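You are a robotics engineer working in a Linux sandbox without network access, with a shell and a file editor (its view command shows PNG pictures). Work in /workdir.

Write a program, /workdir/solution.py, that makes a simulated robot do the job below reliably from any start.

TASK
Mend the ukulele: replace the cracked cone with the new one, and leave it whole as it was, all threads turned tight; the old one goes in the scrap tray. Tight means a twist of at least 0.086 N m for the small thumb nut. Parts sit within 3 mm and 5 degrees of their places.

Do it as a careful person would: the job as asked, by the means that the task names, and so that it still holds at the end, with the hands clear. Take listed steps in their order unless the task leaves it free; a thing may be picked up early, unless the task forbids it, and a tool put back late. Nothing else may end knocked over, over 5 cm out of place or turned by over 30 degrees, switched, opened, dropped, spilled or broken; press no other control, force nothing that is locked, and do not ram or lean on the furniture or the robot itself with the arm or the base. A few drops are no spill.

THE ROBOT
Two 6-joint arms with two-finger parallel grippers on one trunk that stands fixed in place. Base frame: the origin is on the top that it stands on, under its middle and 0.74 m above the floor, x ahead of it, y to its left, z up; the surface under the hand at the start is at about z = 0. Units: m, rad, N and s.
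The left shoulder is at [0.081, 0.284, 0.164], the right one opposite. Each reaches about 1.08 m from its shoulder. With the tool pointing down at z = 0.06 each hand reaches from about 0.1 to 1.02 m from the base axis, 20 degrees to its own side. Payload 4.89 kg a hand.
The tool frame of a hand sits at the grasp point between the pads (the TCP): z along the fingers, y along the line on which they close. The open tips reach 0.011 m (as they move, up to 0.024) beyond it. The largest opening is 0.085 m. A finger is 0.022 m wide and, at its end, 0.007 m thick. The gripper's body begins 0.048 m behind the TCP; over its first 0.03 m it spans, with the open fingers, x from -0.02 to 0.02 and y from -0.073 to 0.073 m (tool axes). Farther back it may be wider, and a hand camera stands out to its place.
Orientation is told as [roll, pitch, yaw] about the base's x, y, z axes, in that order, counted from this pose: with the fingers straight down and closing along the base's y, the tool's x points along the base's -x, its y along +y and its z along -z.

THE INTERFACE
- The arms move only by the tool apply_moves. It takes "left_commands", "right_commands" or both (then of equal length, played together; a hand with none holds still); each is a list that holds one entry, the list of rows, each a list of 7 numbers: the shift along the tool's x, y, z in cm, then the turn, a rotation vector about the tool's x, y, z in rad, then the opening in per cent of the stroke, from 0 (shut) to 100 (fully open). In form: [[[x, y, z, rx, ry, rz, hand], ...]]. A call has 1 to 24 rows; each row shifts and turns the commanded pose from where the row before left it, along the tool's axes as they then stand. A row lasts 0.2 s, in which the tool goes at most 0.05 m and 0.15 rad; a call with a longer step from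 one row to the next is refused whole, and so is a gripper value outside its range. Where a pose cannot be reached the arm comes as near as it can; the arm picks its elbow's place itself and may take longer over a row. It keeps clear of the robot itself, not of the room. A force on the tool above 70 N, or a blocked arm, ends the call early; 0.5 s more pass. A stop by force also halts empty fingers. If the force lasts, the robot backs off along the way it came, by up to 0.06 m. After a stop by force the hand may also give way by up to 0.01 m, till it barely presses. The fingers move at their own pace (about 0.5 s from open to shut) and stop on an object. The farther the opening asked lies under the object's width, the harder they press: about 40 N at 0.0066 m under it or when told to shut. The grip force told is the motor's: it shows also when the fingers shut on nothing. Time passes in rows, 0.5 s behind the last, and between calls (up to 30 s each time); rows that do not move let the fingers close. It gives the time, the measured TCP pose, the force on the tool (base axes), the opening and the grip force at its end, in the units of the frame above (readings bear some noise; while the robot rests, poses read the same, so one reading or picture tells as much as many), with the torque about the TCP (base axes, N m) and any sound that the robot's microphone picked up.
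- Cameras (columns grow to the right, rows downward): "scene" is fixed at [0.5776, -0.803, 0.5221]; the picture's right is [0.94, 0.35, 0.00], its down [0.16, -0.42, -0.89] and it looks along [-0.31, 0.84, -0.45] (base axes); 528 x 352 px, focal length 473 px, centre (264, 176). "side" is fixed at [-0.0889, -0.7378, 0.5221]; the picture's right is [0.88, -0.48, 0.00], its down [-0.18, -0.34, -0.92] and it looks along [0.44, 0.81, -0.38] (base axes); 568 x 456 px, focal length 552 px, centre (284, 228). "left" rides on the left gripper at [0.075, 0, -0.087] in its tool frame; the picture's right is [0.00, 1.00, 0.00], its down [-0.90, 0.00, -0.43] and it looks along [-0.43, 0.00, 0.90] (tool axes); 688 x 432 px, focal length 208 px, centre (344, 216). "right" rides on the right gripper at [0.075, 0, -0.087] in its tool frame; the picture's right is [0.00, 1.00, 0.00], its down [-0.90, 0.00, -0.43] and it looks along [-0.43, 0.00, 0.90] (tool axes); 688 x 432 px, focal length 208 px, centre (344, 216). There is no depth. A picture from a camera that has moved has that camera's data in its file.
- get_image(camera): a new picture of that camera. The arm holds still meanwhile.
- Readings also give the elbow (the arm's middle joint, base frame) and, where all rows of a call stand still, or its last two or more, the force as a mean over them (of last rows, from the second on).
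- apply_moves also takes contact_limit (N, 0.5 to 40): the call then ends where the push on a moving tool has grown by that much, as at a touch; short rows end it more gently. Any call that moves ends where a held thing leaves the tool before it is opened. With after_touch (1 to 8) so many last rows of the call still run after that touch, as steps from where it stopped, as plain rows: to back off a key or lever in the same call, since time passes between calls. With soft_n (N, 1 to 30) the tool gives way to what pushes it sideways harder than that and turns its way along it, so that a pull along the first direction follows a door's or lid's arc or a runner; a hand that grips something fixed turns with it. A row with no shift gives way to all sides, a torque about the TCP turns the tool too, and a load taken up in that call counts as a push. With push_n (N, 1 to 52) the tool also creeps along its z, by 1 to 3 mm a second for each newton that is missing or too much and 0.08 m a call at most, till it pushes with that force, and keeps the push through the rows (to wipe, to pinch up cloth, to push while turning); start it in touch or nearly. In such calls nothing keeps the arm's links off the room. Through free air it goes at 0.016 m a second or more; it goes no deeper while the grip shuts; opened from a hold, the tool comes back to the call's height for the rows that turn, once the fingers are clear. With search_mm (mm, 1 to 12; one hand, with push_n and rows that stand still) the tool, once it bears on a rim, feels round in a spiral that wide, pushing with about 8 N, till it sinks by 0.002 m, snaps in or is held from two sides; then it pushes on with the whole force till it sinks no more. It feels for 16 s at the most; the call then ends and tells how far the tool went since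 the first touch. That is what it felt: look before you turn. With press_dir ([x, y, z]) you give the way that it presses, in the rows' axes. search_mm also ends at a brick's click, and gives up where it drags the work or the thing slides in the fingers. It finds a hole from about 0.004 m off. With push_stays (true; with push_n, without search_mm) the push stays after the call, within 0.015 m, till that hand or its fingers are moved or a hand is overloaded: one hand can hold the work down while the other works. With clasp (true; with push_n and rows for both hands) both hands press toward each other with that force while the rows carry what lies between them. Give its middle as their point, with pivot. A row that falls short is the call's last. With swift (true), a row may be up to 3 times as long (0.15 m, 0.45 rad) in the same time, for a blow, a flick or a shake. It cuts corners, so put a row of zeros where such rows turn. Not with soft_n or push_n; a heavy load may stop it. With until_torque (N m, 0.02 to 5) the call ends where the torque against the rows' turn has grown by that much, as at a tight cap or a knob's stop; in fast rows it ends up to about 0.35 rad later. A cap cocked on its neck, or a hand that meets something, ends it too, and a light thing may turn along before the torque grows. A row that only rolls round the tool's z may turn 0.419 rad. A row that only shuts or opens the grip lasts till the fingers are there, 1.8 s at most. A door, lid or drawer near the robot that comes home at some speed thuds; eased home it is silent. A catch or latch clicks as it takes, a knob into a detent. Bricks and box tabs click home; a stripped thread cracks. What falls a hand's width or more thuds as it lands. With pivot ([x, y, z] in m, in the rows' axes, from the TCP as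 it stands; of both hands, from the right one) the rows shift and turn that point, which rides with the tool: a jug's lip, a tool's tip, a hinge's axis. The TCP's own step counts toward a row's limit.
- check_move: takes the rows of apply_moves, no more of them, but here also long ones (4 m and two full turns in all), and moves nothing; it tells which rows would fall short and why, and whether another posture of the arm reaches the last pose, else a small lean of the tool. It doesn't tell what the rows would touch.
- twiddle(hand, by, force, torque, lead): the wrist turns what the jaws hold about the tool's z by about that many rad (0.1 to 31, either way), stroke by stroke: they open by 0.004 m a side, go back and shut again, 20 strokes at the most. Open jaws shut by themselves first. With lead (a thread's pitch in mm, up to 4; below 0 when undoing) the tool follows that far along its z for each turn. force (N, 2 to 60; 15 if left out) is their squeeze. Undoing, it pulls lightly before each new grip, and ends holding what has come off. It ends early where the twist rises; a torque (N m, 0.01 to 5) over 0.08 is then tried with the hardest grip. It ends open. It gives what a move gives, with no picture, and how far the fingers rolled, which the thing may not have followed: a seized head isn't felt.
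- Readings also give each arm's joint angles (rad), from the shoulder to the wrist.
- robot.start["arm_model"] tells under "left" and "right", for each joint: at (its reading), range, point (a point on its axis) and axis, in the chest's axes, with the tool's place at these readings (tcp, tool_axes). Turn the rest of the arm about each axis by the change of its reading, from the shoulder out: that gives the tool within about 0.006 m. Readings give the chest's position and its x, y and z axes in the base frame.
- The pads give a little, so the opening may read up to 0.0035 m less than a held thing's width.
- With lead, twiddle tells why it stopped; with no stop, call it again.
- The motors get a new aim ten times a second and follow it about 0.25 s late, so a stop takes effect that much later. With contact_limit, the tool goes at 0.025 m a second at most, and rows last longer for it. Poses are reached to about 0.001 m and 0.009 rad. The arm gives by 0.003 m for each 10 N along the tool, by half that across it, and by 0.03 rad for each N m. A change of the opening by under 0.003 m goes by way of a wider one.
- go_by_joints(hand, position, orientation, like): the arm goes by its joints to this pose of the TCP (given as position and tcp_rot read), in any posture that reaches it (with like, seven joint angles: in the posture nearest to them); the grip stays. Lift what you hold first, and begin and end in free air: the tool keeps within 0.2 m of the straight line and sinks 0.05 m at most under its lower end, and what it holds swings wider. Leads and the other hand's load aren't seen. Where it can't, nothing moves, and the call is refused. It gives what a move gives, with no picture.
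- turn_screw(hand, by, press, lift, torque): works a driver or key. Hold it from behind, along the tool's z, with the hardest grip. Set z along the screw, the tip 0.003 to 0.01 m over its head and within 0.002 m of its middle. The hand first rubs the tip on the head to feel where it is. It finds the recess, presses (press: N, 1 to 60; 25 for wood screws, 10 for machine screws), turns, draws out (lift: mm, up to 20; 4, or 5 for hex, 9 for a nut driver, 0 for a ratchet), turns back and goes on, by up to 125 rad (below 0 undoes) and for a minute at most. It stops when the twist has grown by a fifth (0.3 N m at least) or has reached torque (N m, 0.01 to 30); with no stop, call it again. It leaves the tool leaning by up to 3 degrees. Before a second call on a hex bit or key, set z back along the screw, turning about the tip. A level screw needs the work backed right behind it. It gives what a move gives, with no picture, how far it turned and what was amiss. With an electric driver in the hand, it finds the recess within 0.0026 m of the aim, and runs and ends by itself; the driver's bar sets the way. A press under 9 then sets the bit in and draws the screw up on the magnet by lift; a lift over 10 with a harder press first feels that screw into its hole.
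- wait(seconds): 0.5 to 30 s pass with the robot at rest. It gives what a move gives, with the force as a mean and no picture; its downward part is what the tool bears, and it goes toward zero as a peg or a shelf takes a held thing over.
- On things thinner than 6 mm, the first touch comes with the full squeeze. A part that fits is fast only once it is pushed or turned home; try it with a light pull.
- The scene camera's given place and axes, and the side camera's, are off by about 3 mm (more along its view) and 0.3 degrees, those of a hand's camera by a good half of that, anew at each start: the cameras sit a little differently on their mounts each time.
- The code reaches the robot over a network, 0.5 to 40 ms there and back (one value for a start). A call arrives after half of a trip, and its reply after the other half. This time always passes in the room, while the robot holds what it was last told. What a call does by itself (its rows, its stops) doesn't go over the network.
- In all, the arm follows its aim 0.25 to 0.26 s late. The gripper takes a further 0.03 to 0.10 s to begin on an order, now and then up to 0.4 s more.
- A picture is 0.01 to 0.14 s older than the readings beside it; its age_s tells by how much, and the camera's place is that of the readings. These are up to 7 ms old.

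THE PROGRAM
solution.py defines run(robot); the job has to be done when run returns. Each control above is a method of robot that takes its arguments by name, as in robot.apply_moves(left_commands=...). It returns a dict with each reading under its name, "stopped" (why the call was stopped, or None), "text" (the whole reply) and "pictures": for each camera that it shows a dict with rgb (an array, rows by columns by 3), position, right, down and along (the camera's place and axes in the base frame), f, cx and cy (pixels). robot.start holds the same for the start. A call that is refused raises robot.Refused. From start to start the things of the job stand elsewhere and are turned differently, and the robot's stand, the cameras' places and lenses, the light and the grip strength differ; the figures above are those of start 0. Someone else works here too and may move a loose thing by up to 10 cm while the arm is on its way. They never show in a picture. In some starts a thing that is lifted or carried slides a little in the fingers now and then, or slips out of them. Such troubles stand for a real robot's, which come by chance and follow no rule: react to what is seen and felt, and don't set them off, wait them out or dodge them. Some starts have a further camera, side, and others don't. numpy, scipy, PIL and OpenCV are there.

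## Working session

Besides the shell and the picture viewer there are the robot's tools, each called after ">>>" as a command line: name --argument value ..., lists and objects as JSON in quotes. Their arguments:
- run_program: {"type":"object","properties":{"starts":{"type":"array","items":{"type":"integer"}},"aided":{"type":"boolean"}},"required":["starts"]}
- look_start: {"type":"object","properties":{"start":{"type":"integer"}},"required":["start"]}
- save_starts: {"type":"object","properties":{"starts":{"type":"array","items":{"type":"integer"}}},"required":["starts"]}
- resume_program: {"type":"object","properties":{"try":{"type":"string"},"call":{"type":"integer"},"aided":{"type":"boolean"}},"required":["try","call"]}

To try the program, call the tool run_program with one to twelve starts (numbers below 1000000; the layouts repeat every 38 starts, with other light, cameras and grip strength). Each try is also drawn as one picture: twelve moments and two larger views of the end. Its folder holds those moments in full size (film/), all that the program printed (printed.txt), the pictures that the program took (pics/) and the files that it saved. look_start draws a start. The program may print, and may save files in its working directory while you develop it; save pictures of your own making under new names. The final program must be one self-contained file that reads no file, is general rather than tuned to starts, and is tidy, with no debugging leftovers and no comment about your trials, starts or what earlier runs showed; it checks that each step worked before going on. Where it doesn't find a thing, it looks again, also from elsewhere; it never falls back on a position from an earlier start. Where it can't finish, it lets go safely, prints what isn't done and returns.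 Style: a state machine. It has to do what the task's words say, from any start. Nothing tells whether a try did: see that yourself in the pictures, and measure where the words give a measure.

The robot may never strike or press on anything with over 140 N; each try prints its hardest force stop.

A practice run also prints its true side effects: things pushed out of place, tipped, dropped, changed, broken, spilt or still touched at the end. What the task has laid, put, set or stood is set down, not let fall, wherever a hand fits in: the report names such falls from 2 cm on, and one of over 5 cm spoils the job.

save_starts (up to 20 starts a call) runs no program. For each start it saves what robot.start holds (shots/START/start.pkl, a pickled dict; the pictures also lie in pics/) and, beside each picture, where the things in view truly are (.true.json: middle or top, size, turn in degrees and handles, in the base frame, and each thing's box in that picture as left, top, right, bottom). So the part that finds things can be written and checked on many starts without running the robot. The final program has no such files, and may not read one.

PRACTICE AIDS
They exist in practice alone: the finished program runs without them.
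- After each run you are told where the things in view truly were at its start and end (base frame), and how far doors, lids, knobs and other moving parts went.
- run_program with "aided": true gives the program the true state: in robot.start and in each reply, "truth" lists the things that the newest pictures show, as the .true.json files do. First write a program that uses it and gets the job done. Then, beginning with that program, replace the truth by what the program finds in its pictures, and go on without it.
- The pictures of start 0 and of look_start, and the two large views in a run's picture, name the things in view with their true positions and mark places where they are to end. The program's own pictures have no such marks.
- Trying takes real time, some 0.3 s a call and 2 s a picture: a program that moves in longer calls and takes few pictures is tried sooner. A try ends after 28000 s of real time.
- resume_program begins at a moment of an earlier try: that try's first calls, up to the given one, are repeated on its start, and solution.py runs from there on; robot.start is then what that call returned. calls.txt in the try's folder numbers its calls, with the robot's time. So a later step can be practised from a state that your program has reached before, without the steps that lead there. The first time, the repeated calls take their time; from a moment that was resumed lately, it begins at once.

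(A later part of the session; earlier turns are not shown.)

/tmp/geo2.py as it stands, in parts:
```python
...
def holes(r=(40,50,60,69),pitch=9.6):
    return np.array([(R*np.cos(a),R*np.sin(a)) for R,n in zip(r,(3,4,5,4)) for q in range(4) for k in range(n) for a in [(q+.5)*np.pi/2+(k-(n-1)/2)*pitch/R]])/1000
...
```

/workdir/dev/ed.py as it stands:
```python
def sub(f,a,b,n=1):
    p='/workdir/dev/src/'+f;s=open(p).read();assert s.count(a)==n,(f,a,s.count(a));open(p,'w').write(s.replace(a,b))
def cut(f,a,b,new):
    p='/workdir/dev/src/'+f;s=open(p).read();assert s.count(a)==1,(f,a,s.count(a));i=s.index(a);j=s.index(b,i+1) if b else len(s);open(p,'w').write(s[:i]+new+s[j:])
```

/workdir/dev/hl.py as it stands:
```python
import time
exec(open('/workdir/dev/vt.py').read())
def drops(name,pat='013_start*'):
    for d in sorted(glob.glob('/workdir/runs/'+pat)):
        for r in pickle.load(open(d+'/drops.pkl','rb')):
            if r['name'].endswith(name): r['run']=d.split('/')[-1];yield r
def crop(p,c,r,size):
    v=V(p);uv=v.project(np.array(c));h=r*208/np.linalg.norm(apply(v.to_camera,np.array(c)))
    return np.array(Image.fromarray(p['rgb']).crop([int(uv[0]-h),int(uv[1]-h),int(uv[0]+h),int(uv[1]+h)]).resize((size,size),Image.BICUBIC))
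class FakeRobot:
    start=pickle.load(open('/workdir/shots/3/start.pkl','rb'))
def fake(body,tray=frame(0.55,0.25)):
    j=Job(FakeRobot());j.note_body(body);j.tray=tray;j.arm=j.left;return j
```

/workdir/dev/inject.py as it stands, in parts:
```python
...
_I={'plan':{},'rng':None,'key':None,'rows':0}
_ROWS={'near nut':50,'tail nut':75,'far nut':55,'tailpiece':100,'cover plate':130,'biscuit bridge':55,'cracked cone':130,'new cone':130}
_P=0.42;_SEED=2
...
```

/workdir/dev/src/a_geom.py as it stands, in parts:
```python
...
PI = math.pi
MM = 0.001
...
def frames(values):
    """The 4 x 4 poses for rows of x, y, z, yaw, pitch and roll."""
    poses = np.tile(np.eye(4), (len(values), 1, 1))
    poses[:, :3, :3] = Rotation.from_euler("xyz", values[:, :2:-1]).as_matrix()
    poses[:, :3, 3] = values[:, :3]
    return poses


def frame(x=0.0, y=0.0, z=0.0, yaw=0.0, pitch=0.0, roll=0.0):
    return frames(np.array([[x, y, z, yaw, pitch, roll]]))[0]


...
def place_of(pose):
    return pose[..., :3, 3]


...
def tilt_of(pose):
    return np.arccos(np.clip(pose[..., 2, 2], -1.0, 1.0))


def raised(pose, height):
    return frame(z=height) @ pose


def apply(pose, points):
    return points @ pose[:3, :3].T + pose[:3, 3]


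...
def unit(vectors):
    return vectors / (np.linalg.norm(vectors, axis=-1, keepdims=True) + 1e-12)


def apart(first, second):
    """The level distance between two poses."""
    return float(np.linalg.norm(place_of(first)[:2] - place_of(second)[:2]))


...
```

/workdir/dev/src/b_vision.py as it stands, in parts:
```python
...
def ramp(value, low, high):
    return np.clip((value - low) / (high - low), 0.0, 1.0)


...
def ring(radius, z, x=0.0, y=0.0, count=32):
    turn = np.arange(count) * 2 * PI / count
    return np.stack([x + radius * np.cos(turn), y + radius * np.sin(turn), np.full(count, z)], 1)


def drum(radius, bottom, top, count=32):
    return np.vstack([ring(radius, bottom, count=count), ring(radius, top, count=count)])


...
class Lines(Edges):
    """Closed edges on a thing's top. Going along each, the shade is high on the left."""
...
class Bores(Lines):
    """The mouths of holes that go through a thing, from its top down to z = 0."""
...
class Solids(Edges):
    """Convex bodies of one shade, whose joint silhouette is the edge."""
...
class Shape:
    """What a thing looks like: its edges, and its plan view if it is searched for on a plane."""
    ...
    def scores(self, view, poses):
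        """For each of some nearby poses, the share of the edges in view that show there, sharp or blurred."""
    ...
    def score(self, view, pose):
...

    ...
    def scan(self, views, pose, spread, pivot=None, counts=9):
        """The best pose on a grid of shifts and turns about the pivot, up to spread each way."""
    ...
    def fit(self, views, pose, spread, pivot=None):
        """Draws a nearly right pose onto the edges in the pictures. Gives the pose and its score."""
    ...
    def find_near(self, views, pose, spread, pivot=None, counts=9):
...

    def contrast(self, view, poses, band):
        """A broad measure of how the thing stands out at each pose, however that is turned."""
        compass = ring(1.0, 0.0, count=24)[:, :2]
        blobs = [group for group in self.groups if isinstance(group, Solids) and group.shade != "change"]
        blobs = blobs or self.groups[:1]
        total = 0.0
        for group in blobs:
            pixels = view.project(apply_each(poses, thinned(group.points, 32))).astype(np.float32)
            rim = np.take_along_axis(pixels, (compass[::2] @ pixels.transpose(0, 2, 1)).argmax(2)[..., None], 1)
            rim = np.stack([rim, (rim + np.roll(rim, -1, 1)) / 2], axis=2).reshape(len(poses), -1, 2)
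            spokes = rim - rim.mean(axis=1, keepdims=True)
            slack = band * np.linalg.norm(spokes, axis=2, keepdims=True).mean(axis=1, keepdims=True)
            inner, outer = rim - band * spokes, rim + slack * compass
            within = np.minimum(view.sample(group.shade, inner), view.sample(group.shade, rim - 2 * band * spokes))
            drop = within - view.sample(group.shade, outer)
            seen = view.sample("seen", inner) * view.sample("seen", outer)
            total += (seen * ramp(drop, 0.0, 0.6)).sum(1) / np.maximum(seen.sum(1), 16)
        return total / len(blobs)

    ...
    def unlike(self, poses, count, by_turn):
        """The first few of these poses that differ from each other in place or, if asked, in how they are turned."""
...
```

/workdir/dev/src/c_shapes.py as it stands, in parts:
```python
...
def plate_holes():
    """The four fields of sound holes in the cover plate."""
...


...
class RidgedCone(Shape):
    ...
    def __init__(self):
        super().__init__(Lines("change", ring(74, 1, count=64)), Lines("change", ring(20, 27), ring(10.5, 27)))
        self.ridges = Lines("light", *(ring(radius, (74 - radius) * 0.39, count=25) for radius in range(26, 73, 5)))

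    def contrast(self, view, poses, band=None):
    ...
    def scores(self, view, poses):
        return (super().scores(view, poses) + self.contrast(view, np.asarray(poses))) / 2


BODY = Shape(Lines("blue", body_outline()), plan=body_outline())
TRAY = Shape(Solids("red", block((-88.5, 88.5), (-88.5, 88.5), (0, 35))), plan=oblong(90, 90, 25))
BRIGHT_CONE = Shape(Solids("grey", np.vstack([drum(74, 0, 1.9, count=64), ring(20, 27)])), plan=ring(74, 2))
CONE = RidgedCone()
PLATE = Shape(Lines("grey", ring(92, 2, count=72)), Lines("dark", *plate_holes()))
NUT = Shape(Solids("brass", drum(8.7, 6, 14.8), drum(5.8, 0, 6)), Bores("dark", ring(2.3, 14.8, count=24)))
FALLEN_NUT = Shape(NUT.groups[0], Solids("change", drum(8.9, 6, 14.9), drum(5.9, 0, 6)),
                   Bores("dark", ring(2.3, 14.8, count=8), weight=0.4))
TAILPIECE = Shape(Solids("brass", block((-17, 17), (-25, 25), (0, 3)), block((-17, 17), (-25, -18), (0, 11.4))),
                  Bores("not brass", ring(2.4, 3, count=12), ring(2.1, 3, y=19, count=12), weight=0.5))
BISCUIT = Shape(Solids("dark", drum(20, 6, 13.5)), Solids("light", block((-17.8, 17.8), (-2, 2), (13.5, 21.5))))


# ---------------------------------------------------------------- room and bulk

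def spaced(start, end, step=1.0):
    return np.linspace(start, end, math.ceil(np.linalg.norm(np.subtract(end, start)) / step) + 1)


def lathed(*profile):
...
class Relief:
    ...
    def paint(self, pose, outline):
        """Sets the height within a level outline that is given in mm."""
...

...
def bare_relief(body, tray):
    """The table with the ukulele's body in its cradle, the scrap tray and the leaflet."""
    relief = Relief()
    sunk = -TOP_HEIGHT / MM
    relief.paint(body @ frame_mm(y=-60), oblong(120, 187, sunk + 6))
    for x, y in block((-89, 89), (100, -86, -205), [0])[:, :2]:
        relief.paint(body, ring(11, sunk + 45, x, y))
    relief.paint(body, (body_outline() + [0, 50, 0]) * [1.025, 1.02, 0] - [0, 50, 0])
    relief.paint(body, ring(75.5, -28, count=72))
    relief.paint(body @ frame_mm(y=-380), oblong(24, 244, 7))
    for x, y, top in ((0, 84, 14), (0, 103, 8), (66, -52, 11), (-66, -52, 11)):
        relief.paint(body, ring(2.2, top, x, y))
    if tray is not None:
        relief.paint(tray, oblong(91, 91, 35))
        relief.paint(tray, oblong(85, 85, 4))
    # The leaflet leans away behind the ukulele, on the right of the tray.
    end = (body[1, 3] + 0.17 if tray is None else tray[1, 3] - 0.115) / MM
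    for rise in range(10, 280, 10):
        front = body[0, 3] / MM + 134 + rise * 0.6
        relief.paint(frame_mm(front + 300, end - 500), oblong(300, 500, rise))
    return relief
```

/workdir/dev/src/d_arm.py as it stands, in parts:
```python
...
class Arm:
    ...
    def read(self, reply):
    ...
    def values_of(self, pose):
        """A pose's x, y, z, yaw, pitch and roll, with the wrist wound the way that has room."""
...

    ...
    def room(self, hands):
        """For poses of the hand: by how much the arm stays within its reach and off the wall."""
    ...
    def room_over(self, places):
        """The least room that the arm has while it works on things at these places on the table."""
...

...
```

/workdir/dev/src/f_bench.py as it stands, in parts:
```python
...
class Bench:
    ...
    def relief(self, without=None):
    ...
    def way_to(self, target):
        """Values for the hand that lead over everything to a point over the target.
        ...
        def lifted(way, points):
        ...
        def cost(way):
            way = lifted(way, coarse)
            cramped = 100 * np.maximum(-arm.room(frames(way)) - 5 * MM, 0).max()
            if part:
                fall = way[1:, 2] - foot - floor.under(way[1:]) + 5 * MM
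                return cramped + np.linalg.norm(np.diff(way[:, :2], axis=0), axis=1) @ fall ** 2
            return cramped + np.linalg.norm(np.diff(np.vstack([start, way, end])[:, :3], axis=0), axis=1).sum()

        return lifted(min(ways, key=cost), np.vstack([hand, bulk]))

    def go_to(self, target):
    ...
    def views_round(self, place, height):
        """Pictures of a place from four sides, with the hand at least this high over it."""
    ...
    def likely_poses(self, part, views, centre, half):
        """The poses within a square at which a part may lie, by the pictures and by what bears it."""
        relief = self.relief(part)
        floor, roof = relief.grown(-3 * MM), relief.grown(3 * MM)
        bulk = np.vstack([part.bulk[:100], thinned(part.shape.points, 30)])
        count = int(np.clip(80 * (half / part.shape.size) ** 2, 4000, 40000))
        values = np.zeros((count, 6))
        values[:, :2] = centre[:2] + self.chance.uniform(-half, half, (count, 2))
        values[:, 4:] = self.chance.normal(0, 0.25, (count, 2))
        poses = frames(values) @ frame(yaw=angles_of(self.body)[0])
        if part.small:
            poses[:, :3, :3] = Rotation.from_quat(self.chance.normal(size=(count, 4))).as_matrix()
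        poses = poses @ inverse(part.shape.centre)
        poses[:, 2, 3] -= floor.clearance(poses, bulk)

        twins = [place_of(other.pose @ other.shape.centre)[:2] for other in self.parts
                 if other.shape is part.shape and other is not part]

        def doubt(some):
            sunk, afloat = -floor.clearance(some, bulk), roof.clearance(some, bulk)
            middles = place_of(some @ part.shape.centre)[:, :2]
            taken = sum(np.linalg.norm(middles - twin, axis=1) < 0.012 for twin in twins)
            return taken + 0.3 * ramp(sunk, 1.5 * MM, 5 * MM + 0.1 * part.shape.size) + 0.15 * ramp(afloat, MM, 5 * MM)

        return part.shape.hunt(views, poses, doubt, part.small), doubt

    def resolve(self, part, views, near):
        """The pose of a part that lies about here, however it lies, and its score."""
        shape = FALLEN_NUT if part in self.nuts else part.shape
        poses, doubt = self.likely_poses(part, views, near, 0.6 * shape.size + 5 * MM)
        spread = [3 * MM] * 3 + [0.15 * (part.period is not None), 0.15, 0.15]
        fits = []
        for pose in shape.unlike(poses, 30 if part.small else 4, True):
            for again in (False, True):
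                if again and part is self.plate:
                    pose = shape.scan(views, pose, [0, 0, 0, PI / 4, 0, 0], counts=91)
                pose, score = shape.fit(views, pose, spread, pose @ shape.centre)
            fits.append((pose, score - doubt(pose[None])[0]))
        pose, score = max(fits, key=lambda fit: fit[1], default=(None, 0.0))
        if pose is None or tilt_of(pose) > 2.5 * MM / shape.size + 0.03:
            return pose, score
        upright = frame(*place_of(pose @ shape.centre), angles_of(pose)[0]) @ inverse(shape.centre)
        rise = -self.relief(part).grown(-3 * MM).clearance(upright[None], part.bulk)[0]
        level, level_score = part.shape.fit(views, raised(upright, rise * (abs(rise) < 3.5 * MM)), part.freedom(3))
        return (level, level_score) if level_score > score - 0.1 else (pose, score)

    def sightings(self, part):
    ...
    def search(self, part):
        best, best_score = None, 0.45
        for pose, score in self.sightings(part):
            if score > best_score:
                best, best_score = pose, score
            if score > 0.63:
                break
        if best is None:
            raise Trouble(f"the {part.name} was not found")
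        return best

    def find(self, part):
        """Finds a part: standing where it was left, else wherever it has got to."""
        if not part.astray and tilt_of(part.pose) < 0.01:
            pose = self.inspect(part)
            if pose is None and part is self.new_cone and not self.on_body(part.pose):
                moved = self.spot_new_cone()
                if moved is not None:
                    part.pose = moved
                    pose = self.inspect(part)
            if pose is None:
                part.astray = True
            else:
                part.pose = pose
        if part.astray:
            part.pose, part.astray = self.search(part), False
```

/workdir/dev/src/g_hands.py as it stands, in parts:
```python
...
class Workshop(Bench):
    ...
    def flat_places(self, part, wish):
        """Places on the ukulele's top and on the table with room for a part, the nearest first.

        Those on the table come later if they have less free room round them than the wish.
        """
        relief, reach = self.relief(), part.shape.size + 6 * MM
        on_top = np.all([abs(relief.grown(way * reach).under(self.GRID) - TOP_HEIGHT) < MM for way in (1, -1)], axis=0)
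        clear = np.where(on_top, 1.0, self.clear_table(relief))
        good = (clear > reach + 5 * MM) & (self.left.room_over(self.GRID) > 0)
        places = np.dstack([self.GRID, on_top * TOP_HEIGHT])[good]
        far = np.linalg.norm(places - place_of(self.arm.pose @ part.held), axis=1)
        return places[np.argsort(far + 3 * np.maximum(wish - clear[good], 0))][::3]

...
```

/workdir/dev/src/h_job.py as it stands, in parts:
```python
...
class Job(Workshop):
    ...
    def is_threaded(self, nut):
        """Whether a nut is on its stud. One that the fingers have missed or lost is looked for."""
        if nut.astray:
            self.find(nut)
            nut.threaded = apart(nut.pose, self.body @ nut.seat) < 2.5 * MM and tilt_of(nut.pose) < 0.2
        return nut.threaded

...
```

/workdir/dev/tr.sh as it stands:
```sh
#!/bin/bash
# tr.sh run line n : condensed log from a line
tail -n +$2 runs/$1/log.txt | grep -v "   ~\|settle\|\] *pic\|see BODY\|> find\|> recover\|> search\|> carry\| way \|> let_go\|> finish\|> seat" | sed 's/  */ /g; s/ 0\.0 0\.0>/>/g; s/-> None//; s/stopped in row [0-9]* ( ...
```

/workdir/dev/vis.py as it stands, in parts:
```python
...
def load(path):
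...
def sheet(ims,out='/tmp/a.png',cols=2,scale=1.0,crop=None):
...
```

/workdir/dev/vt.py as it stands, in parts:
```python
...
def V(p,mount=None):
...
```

```bash
cd /workdir; for s in 89 96 82 87; do n=$(grep -n "INJECT ('cracked" runs/021_start$s/log.txt | tail -1 | cut -d: -f1); tail -n +$n runs/021_start$s/log.txt | grep "pic \|resolve" | head -15 | awk '/pic/{printf "%s ", $4} /resolve/{printf "| "}'; echo; done
cat > /tmp/q.py <<'EOF'
exec(open('/workdir/dev/hl.py').read())
ims=[]
for run,c,r,ns in eval(sys.argv[1]):
    for n in ns:
        p=pickle.load(open(f'/workdir/runs/{run}/p{n:03d}.pkl','rb'));ims.append(crop(p,np.array(c)*MM,r*MM,320))
sheet(ims,cols=4)
EOF
```

```text
94 95 96 97 98 99 100 101 | 102 103 104 105 | 106 
53 54 55 56 57 58 59 60 | 61 62 63 64 65 66 
73 74 75 76 77 78 79 80 | 81 82 83 84 85 86 
73 74 75 76 77 78 79 80 | 81 82 83 84 85 86 
```

```bash
cd /workdir; python /tmp/q.py "[('021_start89',(360,40,60),140,(98,102,103,104)),('021_start96',(312,-18,70),110,(57,58,59,60)),('021_start87',(312,-18,70),110,(77,78,79,80))]"
```

```text
(no output)
```

View /tmp/a.png

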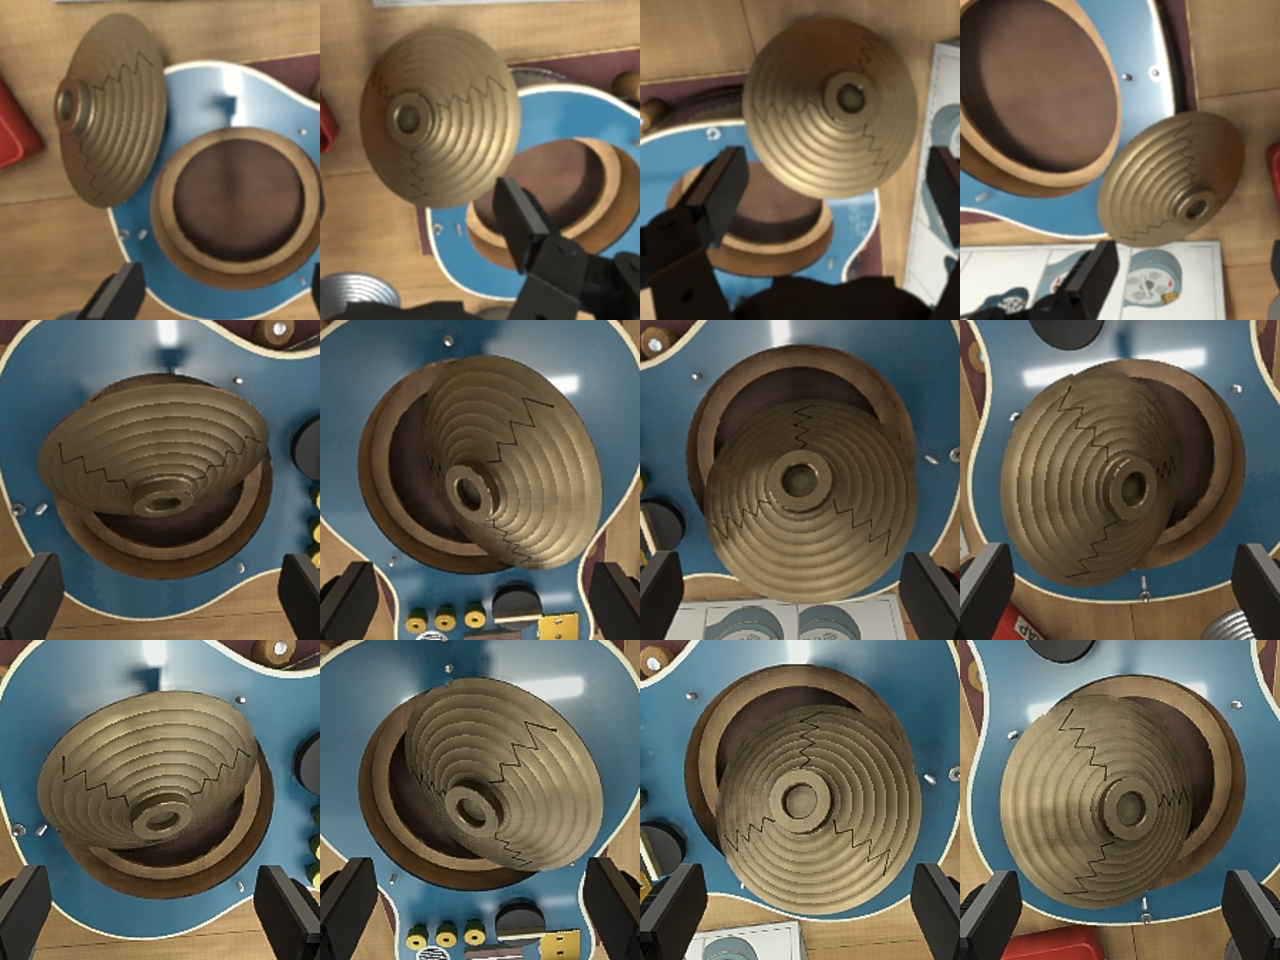

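```bash
cd /workdir; cat > dev/cases.py <<'EOF'
# logged searches: cases(pattern, name) -> (run, far views, close views, near, truth)
import re
exec(open('/workdir/dev/hl.py').read())
def cases(pat,name,most=2):
    for d in sorted(glob.glob('/workdir/runs/'+pat)):
        if not os.path.exists(d+'/log.txt'): continue
        pics=[];n=0
        for l in open(d+'/log.txt'):
            if '> search' in l: pics=[]
            m=re.search(r' pic (\d+) <\S+ \S+ (\S+)\|',l)
            if m: pics.append(int(m[1]))
            m=re.search(r'resolve (.*?) \((.*?)\) \[(.*?)\] -> .*TRUE\((\S+) (\S+) f(\S+) y\S+ t(\S+)\)',l)
            if m and pics is not None:
                k=len(m[2].split())
                if m[1].endswith(name) and len(pics)>k and len(pics)<=k+4:
                    n+=1
                    if n<=most: yield dict(run=d.split('/')[-1],name=m[1],far=pics[:-k],close=pics[-k:],near=np.array(eval(m[3]))*MM,true=np.array(list(map(float,m.groups()[3:]))))
                pics=pics+[0]*5
import os
def load(c,key):
    ps=[pickle.load(open(f"/workdir/runs/{c['run']}/p{n:03d}.pkl",'rb')) for n in c[key]];p=ps[0]
    j=fake(p['body'],p['tray'])
    for q in j.parts: q.pose=p['poses'][q.name]
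    part=[q for q in j.parts if q.name==c['name']][0]
    return j,part,[V(p) for p in ps]
def err(part,pose,true):
    if pose is None: return 99,99
    pts=apply(pose,part.bulk);return np.linalg.norm((pts.max(0)+pts.min(0))[:2]/2*1000-true[:2]),np.degrees(tilt_of(pose))-true[3]
EOF
cat > /tmp/e.py <<'EOF'
exec(open('/workdir/dev/ed.py').read())
sub('c_shapes.py','''    relief.paint(body, ring(75.5, -28, count=72))
''','''    relief.paint(body, ring(75.5, -28, count=72))
    relief.paint(body, ring(62, -68, count=72))
''')
sub('f_bench.py','self.chance.normal(0, 0.25, (count, 2))','self.chance.normal(0, 0.4, (count, 2))')
EOF
python /tmp/e.py
cat > /tmp/c1.py <<'EOF'
exec(open('/workdir/dev/cases.py').read())
out=[]
for c in cases('0[12][15781]_start*',sys.argv[1],3):
    j,part,vs=load(c,'close');t=time.time()
    pose,s=j.resolve(part,vs,c['near'])
    x=''
    if part.shape is CONE and pose is not None:
        x=' rim %.2f boss %.2f grain %.2f'%(*[np.mean([Shape(g).score(v,pose) for v in vs]) for g in CONE.groups],np.mean([CONE.contrast(v,pose[None])[0] for v in vs]))
    print(c['run'][:3]+c['run'][9:],c['name'][:3],c['close'][0],c['true'].astype(int).tolist(),'off%d'%np.linalg.norm(c['near'][:2]*1000-c['true'][:2]),'s%.2f'%s,'err %.0f %.0f'%err(part,pose,c['true']),x,'%.0fs'%(time.time()-t),flush=True)
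    out.append((c,pose))
pickle.dump(out,open('/tmp/c1_%s.pkl'%sys.argv[1],'wb'))
EOF
export OMP_NUM_THREADS=1; python /tmp/c1.py plate > /tmp/c1p.out & python /tmp/c1.py cone; wait; awk '{print $1,$7,$9,$11,$12}' /tmp/c1p.out | tr '\n' ';'
```

```text
01712 new 54 [380, 179, -4, 18] off1 s0.84 err 3 -1  rim 0.84 boss 0.76 grain 0.91 10s
01733 new 55 [304, -19, 45, 0] off2 s0.97 err 0 0  rim 0.93 boss 0.84 grain 1.07 9s
01842 cra 71 [443, 104, -17, 38] off3 s0.53 err 8 -1  rim 0.90 boss 0.86 grain 0.60 9s
01842 cra 79 [443, 104, -17, 38] off5 s0.67 err 8 -1  rim 0.91 boss 0.88 grain 0.60 10s
01842 new 99 [354, -18, 45, 0] off1 s1.00 err 1 0  rim 0.96 boss 0.88 grain 1.09 9s
01848 cra 50 [494, 287, 4, 0] off2 s0.85 err 0 0  rim 0.64 boss 0.88 grain 0.95 5s
01849 new 64 [200, 72, -20, 42] off1 s0.71 err 8 -1  rim 0.88 boss 0.79 grain 0.63 9s
01852 new 68 [304, -17, 45, 11] off2 s0.98 err 3 1  rim 0.93 boss 0.85 grain 1.08 8s
01855 new 63 [173, 147, -7, 15] off4 s0.71 err 4 -1  rim 0.88 boss 0.79 grain 0.80 7s
01859 cra 57 [400, 43, 72, 3] off2 s0.87 err 0 -3  rim 0.69 boss 0.82 grain 0.99 6s
01861 new 55 [253, 33, 45, 0] off1 s0.99 err 1 0  rim 0.92 boss 0.87 grain 1.09 6s
01867 new 54 [179, 132, -6, 15] off2 s0.82 err 4 -1  rim 0.87 boss 0.82 grain 0.78 8s
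021107 cra 82 [469, 99, 34, 1] off1 s0.75 err 6 9  rim 0.57 boss 0.58 grain 0.92 9s
021107 new 95 [313, 61, 73, 0] off3 s0.87 err 1 0  rim 0.89 boss 0.75 grain 0.93 9s
021108 cra 59 [305, -19, 45, 0] off2 s0.94 err 1 0  rim 0.88 boss 0.88 grain 0.99 9s
021108 new 81 [305, -19, 45, 0] off1 s0.99 err 0 0  rim 0.97 boss 0.86 grain 1.06 9s
02177 new 70 [311, 321, 0, 0] off1 s0.85 err 1 0  rim 0.83 boss 0.71 grain 0.92 6s
02178 cra 83 [377, 243, 4, 0] off3 s0.80 err 1 0  rim 0.54 boss 0.80 grain 0.94 6s
02180 cra 49 [413, 12, 73, 0] off1 s0.92 err 0 0  rim 0.87 boss 0.87 grain 0.98 6s
02182 cra 77 [404, 81, -20, 40] off2 s0.48 err 17 -13  rim 0.48 boss 0.65 grain 0.54 7s
02182 cra 116 [404, 81, -20, 40] off143 s0.58 err 141 -40  rim 0.80 boss 0.24 grain 0.64 7s
02182 cra 141 [404, 81, -20, 40] off142 s0.54 err 143 -30  rim 0.70 boss 0.17 grain 0.64 8s
02187 cra 77 [312, -15, 13, 34] off3 s0.83 err 7 -1  rim 0.79 boss 0.93 grain 0.80 8s
02187 cra 85 [313, -22, 23, 26] off1 s0.76 err 4 -9  rim 0.64 boss 0.66 grain 0.86 6s
02187 cra 93 [311, -23, 23, 25] off1 s0.77 err 5 -17  rim 0.64 boss 0.69 grain 0.87 7s
02189 cra 98 [403, 90, -19, 39] off133 s0.57 err 146 -30  rim 0.79 boss 0.18 grain 0.65 9s
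02189 cra 126 [403, 90, -19, 39] off150 s0.55 err 144 -25  rim 0.68 boss 0.22 grain 0.65 9s
02189 cra 151 [403, 90, -19, 39] off147 s0.58 err 146 -39  rim 0.77 boss 0.29 grain 0.63 9s
02192 cra 68 [456, 260, 4, 0] off2 s0.84 err 0 0  rim 0.55 boss 0.88 grain 0.96 7s
02192 new 84 [148, 126, -8, 15] off6 s0.66 err 8 -6  rim 0.62 boss 0.58 grain 0.73 9s
02196 cra 57 [312, -18, 15, 42] off7 s0.75 err 8 -0  rim 0.66 boss 0.94 grain 0.71 9s
02196 cra 65 [310, -17, 15, 37] off3 s0.81 err 8 -0  rim 0.76 boss 0.96 grain 0.75 10s
02196 cra 73 [311, -16, 13, 37] off5 s0.82 err 8 -0  rim 0.82 boss 0.96 grain 0.75 9s
01522 0] s0.95 0 0;0158 0] s0.84 0 0;01842 0] s0.87 1 0;01842 8] s0.80 2 0;01852 8] s0.82 2 -0;01855 14] s0.94 3 0;01855 14] s0.94 3 0;01855 14] s0.93 3 -0;021106 30] s0.80 6 0;021107 12] s0.73 3 0;021108 0] s0.96 0 0;021108 0] s0.90 0 0;021108 15] s0.96 3 0;02177 3] s0.82 1 -3;02177 0] s0.90 0 0;02178 0] s0.94 0 0;02182 15] s0.98 3 -0;02182 2] s0.70 1 -2;02187 0] s0.89 1 0;02187 0] s0.95 0 0;02192 3] s0.87 1 -0;02192 0] s0.82 0 0;02196 10] s0.86 2 -0;
```

```bash
cd /workdir; grep -n "ring(62" dev/src/c_shapes.py; grep -n "normal(0, 0" dev/src/f_bench.py; cat > /tmp/e.py <<'EOF'
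exec(open('/workdir/dev/ed.py').read())
sub('b_vision.py','''    def contrast(self, view, poses, band):
''','''    def refine(self, views, pose, spread):
        """Fits a rough pose of the thing, however it is turned. Gives the pose and its score."""
        for _ in range(2):
            pose, score = self.fit(views, pose, spread, pose @ self.centre)
        return pose, score

    def contrast(self, view, poses, band):
''')
sub('c_shapes.py','''        super().__init__(Lines("change", ring(74, 1, count=64)), Lines("change", ring(20, 27), ring(10.5, 27)))
''','''        self.boss = Shape(Lines("change", ring(20, 27), ring(10.5, 27)))
        super().__init__(Lines("change", ring(74, 1, count=64)), *self.boss.groups)
''')
sub('c_shapes.py','''        return (super().scores(view, poses) + self.contrast(view, np.asarray(poses))) / 2

''','''        return (super().scores(view, poses) + self.contrast(view, np.asarray(poses))) / 2

    def refine(self, views, pose, spread):
        """Finds the boss, then the tilt about it. The rings of the empty well have no boss."""
        pose = self.boss.scan(views, pose, [12 * MM] * 3 + [0] * 3, counts=13)
        for sweep in (0.45, 0.2):
            pose = self.scan(views, pose, [0, 0, 0, 0, sweep, sweep], pose @ self.boss.centre, 25)
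            pose, score = self.fit(views, pose, spread, pose @ self.centre)
        return pose, min(score, np.mean([self.boss.score(view, pose) for view in views]))


class HoledPlate(Shape):
    """The cover plate, whose turn shows only in its sound holes."""

    def __init__(self):
        super().__init__(Lines("grey", ring(92, 2, count=72)), Lines("dark", *plate_holes()))

    def refine(self, views, pose, spread):
        pose = super().refine(views, pose, spread)[0]
        return super().refine(views, self.scan(views, pose, [0, 0, 0, PI / 4, 0, 0], counts=91), spread)

''')
sub('c_shapes.py','''PLATE = Shape(Lines("grey", ring(92, 2, count=72)), Lines("dark", *plate_holes()))''','PLATE = HoledPlate()')
cut('f_bench.py','''        fits = []
        for pose in shape.unlike''','''        pose, score = max(fits''','''        fits = [shape.refine(views, pose, spread) for pose in shape.unlike(poses, 30 if part.small else 5, True)]
        fits = [(pose, score - doubt(pose[None])[0]) for pose, score in fits]
''')
sub('f_bench.py','''        return (level, level_score) if level_score > score - 0.1 else (pose, score)
''','''        return level if level_score > score - 0.1 else pose, score
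''')
EOF
python /tmp/e.py; sed -i 's/pts=apply(pose,part.bulk);return np.linalg.norm((pts.max(0)+pts.min(0))\[:2\]\/2\*1000-true\[:2\])/return np.linalg.norm(apply(pose,(part.bulk.max(0)+part.bulk.min(0))\/2)[:2]*1000-true[:2])/' dev/cases.py
export OMP_NUM_THREADS=1; python /tmp/c1.py plate > /tmp/c1p.out & python /tmp/c1.py cone | cut -c1-100 | sed 's/rim//; s/boss//; s/grain//'; wait; awk '{print $1,$7,$9,$11,$12}' /tmp/c1p.out | tr '\n' ';'
```

```text
139:    relief.paint(body, ring(62, -68, count=72))
278:        values[:, 4:] = self.chance.normal(0, 0.4, (count, 2))
01712 new 54 [380, 179, -4, 18] off1 s0.76 err 1 -1   0.84  0.78  0.91 10s
01733 new 55 [304, -19, 45, 0] off2 s0.81 err 0 0   0.93  0.84  1.07 10s
01842 cra 71 [443, 104, -17, 38] off3 s0.63 err 1 -1   0.89  0.86  0.60 11s
01842 cra 79 [443, 104, -17, 38] off5 s0.70 err 1 -1   0.91  0.88  0.62 11s
01842 new 99 [354, -18, 45, 0] off1 s0.87 err 1 0   0.96  0.88  1.09 9s
01848 cra 50 [494, 287, 4, 0] off2 s0.84 err 0 0   0.64  0.88  0.95 7s
01849 new 64 [200, 72, -20, 42] off1 s0.72 err 0 -1   0.87  0.79  0.64 11s
01852 new 68 [304, -17, 45, 11] off2 s0.85 err 0 1   0.93  0.85  1.08 10s
01855 new 63 [173, 147, -7, 15] off4 s0.69 err 1 -1   0.88  0.79  0.80 10s
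01859 cra 57 [400, 43, 72, 3] off2 s0.84 err 0 -3   0.69  0.82  0.99 9s
01861 new 55 [253, 33, 45, 0] off1 s0.84 err 1 0   0.92  0.87  1.09 10s
01867 new 54 [179, 132, -6, 15] off2 s0.82 err 1 -1   0.88  0.84  0.78 10s
021107 cra 82 [469, 99, 34, 1] off1 s0.65 err 1 -1   0.73  0.81  0.93 10s
021107 new 95 [313, 61, 73, 0] off3 s0.73 err 1 0   0.88  0.76  0.93 9s
021108 cra 59 [305, -19, 45, 0] off2 s0.84 err 1 0   0.88  0.88  0.98 9s
021108 new 81 [305, -19, 45, 0] off1 s0.85 err 0 0   0.97  0.86  1.06 9s
02177 new 70 [311, 321, 0, 0] off1 s0.73 err 1 0   0.83  0.71  0.92 7s
02178 cra 83 [377, 243, 4, 0] off3 s0.71 err 0 0   0.44  0.82  0.93 7s
02180 cra 49 [413, 12, 73, 0] off1 s0.86 err 0 0   0.87  0.87  0.98 10s
02182 cra 77 [404, 81, -20, 40] off2 s0.46 err 0 -0   0.92  0.86  0.62 18s
02182 cra 116 [404, 81, -20, 40] off143 s0.31 err 156 -11   0.63  0.39  0.58 16s
02182 cra 141 [404, 81, -20, 40] off142 s0.42 err 145 -11   0.56  0.42  0.55 13s
02187 cra 77 [312, -15, 13, 34] off3 s0.83 err 0 -1   0.79  0.93  0.80 14s
02187 cra 85 [313, -22, 23, 26] off1 s0.69 err 1 -0   0.85  0.87  0.86 14s
02187 cra 93 [311, -23, 23, 25] off1 s0.57 err 1 -1   0.87  0.87  0.87 13s
02189 cra 98 [403, 90, -19, 39] off133 s0.46 err 148 -10   0.57  0.46  0.55 12s
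02189 cra 126 [403, 90, -19, 39] off150 s0.30 err 157 -18   0.67  0.30  0.62 11s
02189 cra 151 [403, 90, -19, 39] off147 s0.32 err 146 -39   0.76  0.30  0.63 9s
02192 cra 68 [456, 260, 4, 0] off2 s0.77 err 0 0   0.55  0.88  0.96 5s
02192 new 84 [148, 126, -8, 15] off6 s0.77 err 1 -1   0.82  0.85  0.71 7s
02196 cra 57 [312, -18, 15, 42] off7 s0.76 err 0 -0   0.68  0.94  0.71 7s
02196 cra 65 [310, -17, 15, 37] off3 s0.81 err 1 -0   0.76  0.96  0.75 8s
02196 cra 73 [311, -16, 13, 37] off5 s0.82 err 1 -0   0.81  0.96  0.76 10s
01522 0] s0.95 0 0;0158 0] s0.85 0 0;01842 0] s0.87 1 0;01842 8] s0.80 0 0;01852 8] s0.82 0 -0;01855 14] s0.94 0 0;01855 14] s0.94 0 0;01855 14] s0.93 0 -0;021106 30] s0.80 0 0;021107 12] s0.73 0 0;021108 0] s0.93 0 0;021108 0] s0.90 0 0;021108 15] s0.96 0 0;02177 3] s0.90 1 -3;02177 0] s0.90 0 0;02178 0] s0.94 0 0;02182 15] s0.98 0 -0;02182 2] s0.72 1 -2;02187 0] s0.89 1 0;02187 0] s0.95 0 0;02192 3] s0.87 0 -0;02192 0] s0.84 0 0;02196 10] s0.86 0 -0;
```

```bash
cd /workdir; s=77; n=$(grep -n "INJECT ('tail nut', True" runs/021_start$s/log.txt | tail -1 | cut -d: -f1); dev/tr.sh 021_start$s $n 400 170| grep "INJECT\|resolve\|choose_grip\|shut\|STOP\|feel_to.*True\|TROUB" | sed 's/tail nut//; s/(. . . .)//; s/ F\[.*\]//' | head -12;  tail -n +$n runs/021_start$s/log.txt | grep "pic \|resolve" | head -15 | awk '/pic/{printf "%s ", $4} /resolve/{printf "| "}'; echo; echo == 89; grep -B12 -A3 "has met" runs/021_start89/log.txt | grep -v "   ~\|pic" | sed 's/  */ /g' | cut -c1-200 | head -14
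```

```text
[1726 c750] INJECT ('', True) <350.9 116.5 94.9|-0 0.1 -0.1>
[1772 c779] resolve   [358.0, 131.0, 86.0] -> (<348.6 110.4 97.5|-30 20.0 -100.7> 0.4103) TRUE(350 116 f82 y6 t0)
[1801 c792] resolve   [342.0, 122.0, 88.0] -> (<347.3 119.0 88.2|-162 -24.3 -16.7> 0.4216) TRUE(350 116 f82 y6 t0)
[1830 c805] resolve   [344.0, 101.0, 89.0] -> (<349.3 106.2 94.1|-10 46.0 73.9> 0.4363) TRUE(350 116 f82 y6 t0)
[1877 c832] resolve   [343.0, 102.0, 89.0] -> (<339.1 103.2 88.7|-76 26.1 -26.9> 0.4157) TRUE(350 116 f82 y6 t0)
[1906 c845] resolve   [341.0, 122.0, 87.0] -> (<357.6 112.2 92.3|-141 9.4 92.0> 0.4075) TRUE(350 116 f82 y6 t0)
[1934 c858] resolve   [355.0, 113.0, 96.0] -> (<350.1 126.7 96.8|147 55.5 -128.3> 0.4335) TRUE(350 116 f82 y6 t0)
[1934 c858] !! TROUBLE search the  was not found
[1986 c884] resolve   [342.0, 127.0, 86.0] -> (<344.9 113.7 101.1|-81 36.4 -122.6> 0.4178) TRUE(350 116 f82 y6 t0)
[2014 c897] resolve   [418.0, -5.0, 99.0] -> (<422.6 0.6 103.4|4 18.3 121.4> 0.3207) TRUE(420 -18 f75 y-46 t0)
[2037 c910] resolve   [343.0, 102.0, 91.0] -> (<348.9 106.2 94.3|1 6.7 78.4> 0.4300) TRUE(350 116 f82 y6 t0)
[2084 c937] resolve   [341.0, 119.0, 89.0] -> (<348.2 126.8 95.6|13 10.1 104.3> 0.4060) TRUE(350 116 f82 y6 t0)
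128 129 130 131 132 133 134 135 | 136 137 138 139 | 140 
== 89
[551 c167] settle <242.9 196.3 24.9|-141 51.6 0.0> -> None <243.3 196.0 25.5|-141 51.3 0.1> F[0.0, 0.2, 0.3] gap17.8
[552 c168] feel_to <242.9 196.3 8.9|-141 51.6 0.0> -> True <243.3 195.8 23.5|-141 51.3 0.1> F[-0.6, -0.2, 0.2] gap17.8
[552 c168] lower <242.9 196.3 16.9|-141 51.6 0.0> 0.0080 -> 0.0066 <-1.4 0.0 -17.7|35 48.9 -152.1>
[552 c168] > let_go <260.0 210.0 0.0|-141 0.0 0.0>
[554 c170] ===== unscrew 3
[554 c170] > find tail nut
[554 c170] > search tail nut
[559 c173] STOP stopped in row 9 (left hand): the arm was blocked; the commanded pose is now the measured one
[561 c174] !! TROUBLE search the left arm has met something
[561 c174] > recover
[562 c175] ===== unscrew 4
[562 c175] > find tail nut
```

```bash
cd /workdir; grep -A14 "arm was blocked" runs/021_start89/log.txt | grep -v "> \|=====" | sed 's/  */ /g' | cut -c1-160 | head -8; grep -h "map_table" runs/021_start89/log.txt; grep -c "blocked" runs/0[12][178]_start*/log.txt | grep -v ":0"; python /tmp/q.py "[('021_start77',(350,116,86),35,(128,129,130,131,132,133,134,135))]"
```

```text
[559 c173] STOP stopped in row 9 (left hand): the arm was blocked; the commanded pose is now the measured one
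[561 c174] !! TROUBLE search the left arm has met something
[586 c187] pic 31 <326.4 -17.8 176.3|1 28.4 0.2>
[588 c190] pic 32 <316.8 61.7 139.8|-0 0.3 0.2>
[590 c193] pic 33 <317.3 -130.8 140.5|0 -0.2 -0.3>
[594 c196] pic 34 <305.3 -140.0 139.4|-90 0.0 0.2>
[601 c200] pic 35 <305.6 -70.0 180.1|90 19.8 0.3>
[603 c203] pic 36 <307.7 21.6 138.3|90 0.0 0.0>
[50 c42] map_table -> None 0.5600
[1182 c445] map_table -> None 0.5450
runs/021_start89/log.txt:1
```

View /tmp/a.png

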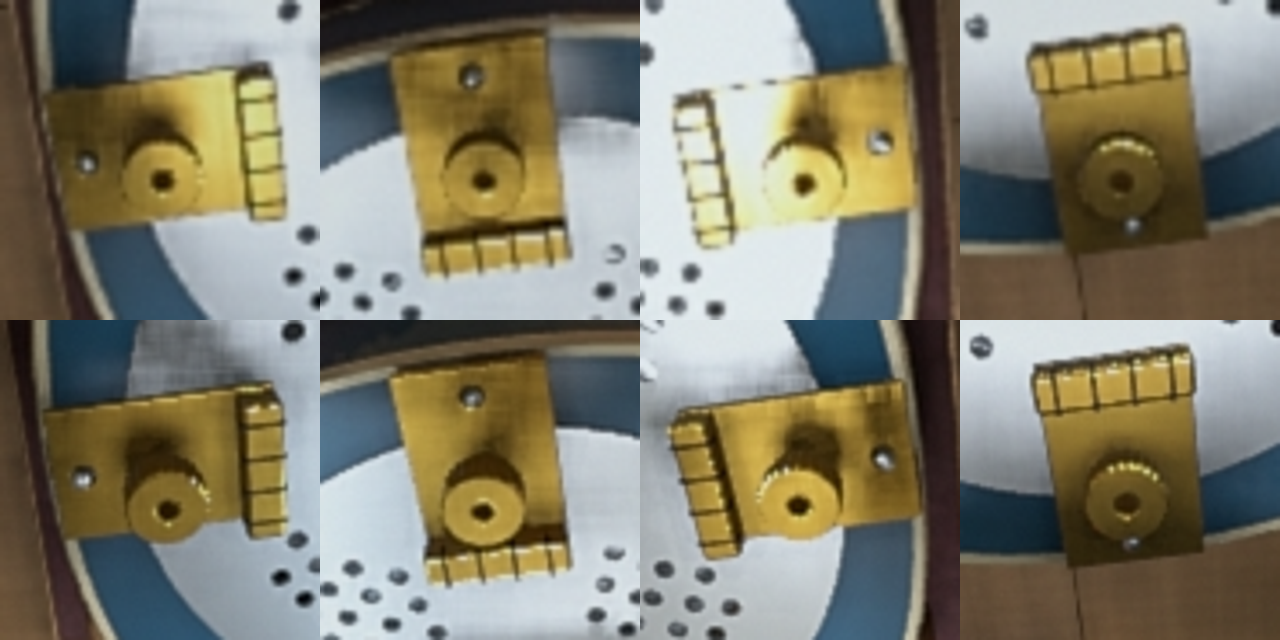

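```bash
cd /workdir; cat > /tmp/e.py <<'EOF'
exec(open('/workdir/dev/ed.py').read())
sub('c_shapes.py','''FALLEN_NUT = Shape(NUT.groups[0], Solids("change", drum(8.9, 6, 14.9), drum(5.9, 0, 6)),
                   Bores("dark", ring(2.3, 14.8, count=8), weight=0.4))
''','''NUT_ON_BRASS = Shape(Solids("change", drum(8.9, 6, 14.9), drum(5.9, 0, 6)), NUT.groups[1])
FALLEN_NUT = Shape(NUT.groups[0], NUT_ON_BRASS.groups[0], Bores("dark", ring(2.3, 14.8, count=8), weight=0.4))
''')
sub('f_bench.py','''            return taken + 0.3 * ramp(sunk, 1.5 * MM, 5 * MM + 0.1 * part.shape.size) + 0.15 * ramp(afloat, MM, 5 * MM)
''','''            odd = 0.3 * ramp(sunk, 1.5 * MM, 5 * MM + 0.1 * part.shape.size) + 0.15 * ramp(afloat, MM, 5 * MM)
            return taken + odd * (1.0 if part.small else 0.35)
''')
sub('f_bench.py','''        best, best_score = None, 0.45
''','''        best, best_score = None, 0.48
''')
sub('f_bench.py','''        return lifted(min(ways, key=cost), np.vstack([hand, bulk]))
''','''        way = min(ways, key=cost)
        outward = np.array([*unit(way[20, :2] - arm.foot), 0, 0, 0, 0]) * share * (1 - share)
        way = min((way + bulge * outward for bulge in (0.0, 0.15, 0.3, 0.45, 0.6)), key=cost)
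        return lifted(way, np.vstack([hand, bulk]))
''')
sub('f_bench.py','''    def find(self, part):
''','''    def stands_on_stud(self, nut):
        """Whether a nut that was lost near its stud is seen upright on it."""
        seat = self.body @ nut.seat
        views = self.views_round(place_of(seat), 0.06) if apart(nut.pose, seat) < 0.04 else []
        spread = np.array([1.5, 1.5, 3, 0, 0, 0]) * MM
        return len(views) > 1 and NUT_ON_BRASS.find_near(views, raised(seat, 2 * MM), spread)[1] > 0.5

    def find(self, part):
''')
sub('h_job.py','''        if nut.astray:
            self.find(nut)
''','''        if nut.astray and self.stands_on_stud(nut):
            nut.pose, nut.threaded, nut.astray = self.body @ nut.seat, True, False
        elif nut.astray:
            self.find(nut)
''')
sub('g_hands.py','(self.left.room_over(self.GRID) > 0)','(self.left.room_over(self.GRID) > 0.015)')
EOF
python /tmp/e.py
cat > /tmp/c2.py <<'EOF'
exec(open('/workdir/dev/cases.py').read())
# the way of 89
j=fake(frame(.307,-.02,.073),frame(.441,.276));a=j.left;a.wall=.56;a.gap=.085
a.values=np.array([.228,.183,.041,np.radians(-141),np.radians(51.4),0]);a.pose=frame(*a.values);t=frame(.26,.21,.203,a.mid_yaw-.75*PI)
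print('straight',(a.room(frames(np.linspace(a.values,a.values_of(t),9)))*1000).round(),'planned',(a.room(frames(j.way_to(t)))*1000).round()[::5])
# nut on stud: close views that have a stud near their middle
res={True:[],False:[]}
for c in cases('0[12][15781]_start*','nut',3):
    j,part,vs=load(c,'close');p=vs[0].p
    for nut in j.nuts:
        seat=j.body@nut.seat
        if np.linalg.norm(c['near'][:2]-seat[:2,3])>0.035: continue
        on=any(t['name'].endswith('nut') and np.linalg.norm(np.array(t['centre'][:2])-seat[:2,3])<0.003 for v in vs for t in v.p['truth'] if 'centre' in t)
        s=NUT_ON_BRASS.find_near(vs,raised(seat,2*MM),np.array([1.5,1.5,3,0,0,0])*MM)[1];res[on].append((nut.name[0],round(s,2)))
print(res)
res=[]
for c in cases('0[12][15781]_start*','tailpiece',1):
    j,part,vs=load(c,'close');seat=j.body@j.nuts[1].seat
    if np.linalg.norm(c['near'][:2]-seat[:2,3])<0.035: res.append(round(NUT_ON_BRASS.find_near(vs,raised(seat,2*MM),np.array([1.5,1.5,3,0,0,0])*MM)[1],2))
print('bare stud, tailpiece about',res)
EOF
export OMP_NUM_THREADS=1; python /tmp/c2.py > /tmp/c2.out 2>&1 & timeout 560 python /tmp/c1.py cone > /tmp/c1.out; wait; awk '{printf "%s %s %s %s,%s; ", $1,$8,$9,$11,$12}' /tmp/c1.out; echo; cat /tmp/c2.out
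```

```text
01712 off1 s0.76 1,-1; 01733 off2 s0.80 0,0; 01842 off3 s0.66 1,-1; 01842 off5 s0.71 1,-1; 01842 off1 s0.86 1,0; 01848 off2 s0.85 0,0; 01849 off1 s0.72 0,-1; 01852 off2 s0.85 0,1; 01855 off4 s0.75 1,-1; 01859 off2 s0.86 0,-3; 01861 off1 s0.84 1,0; 01867 off2 s0.82 1,-1; 021107 off1 s0.82 1,-1; 021107 off3 s0.75 1,0; 021108 off2 s0.85 1,0; 021108 off1 s0.85 0,0; 02177 off1 s0.72 1,0; 02178 off3 s0.76 0,0; 02180 off1 s0.85 0,0; 02182 off2 s0.65 0,-0; 02182 off143 s0.39 164,-3; 02182 off142 s0.36 160,-7; 02187 off3 s0.83 0,-1; 02187 off1 s0.80 0,-0; 02187 off1 s0.81 1,-1; 02189 off133 s0.41 158,-14; 02189 off150 s0.39 157,-11; 02189 off147 s0.41 159,-7; 02192 off2 s0.79 0,0; 02192 off6 s0.77 1,-1; 02196 off7 s0.77 0,-0; 02196 off3 s0.81 1,-0; 02196 off5 s0.82 1,-0; 
straight [102.  74.  23. -39. -65. -61. -40. -17.   2.] planned [102.  75.  59.  53.  43.  26.   7.  -3.]
{True: [('f', 0.88), ('n', 0.91), ('t', 0.92), ('t', 0.92), ('f', 0.87)], False: [('n', 0.43), ('f', 0.46), ('t', 0.28), ('f', 0.41), ('n', 0.42), ('n', 0.33), ('f', 0.34), ('t', 0.25), ('t', 0.32)]}
bare stud, tailpiece about [0.22, 0.23, 0.24, 0.22, 0.26, 0.23, 0.31, 0.21, 0.23, 0.21, 0.24, 0.29, 0.23, 0.29, 0.29, 0.22, 0.49]
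```

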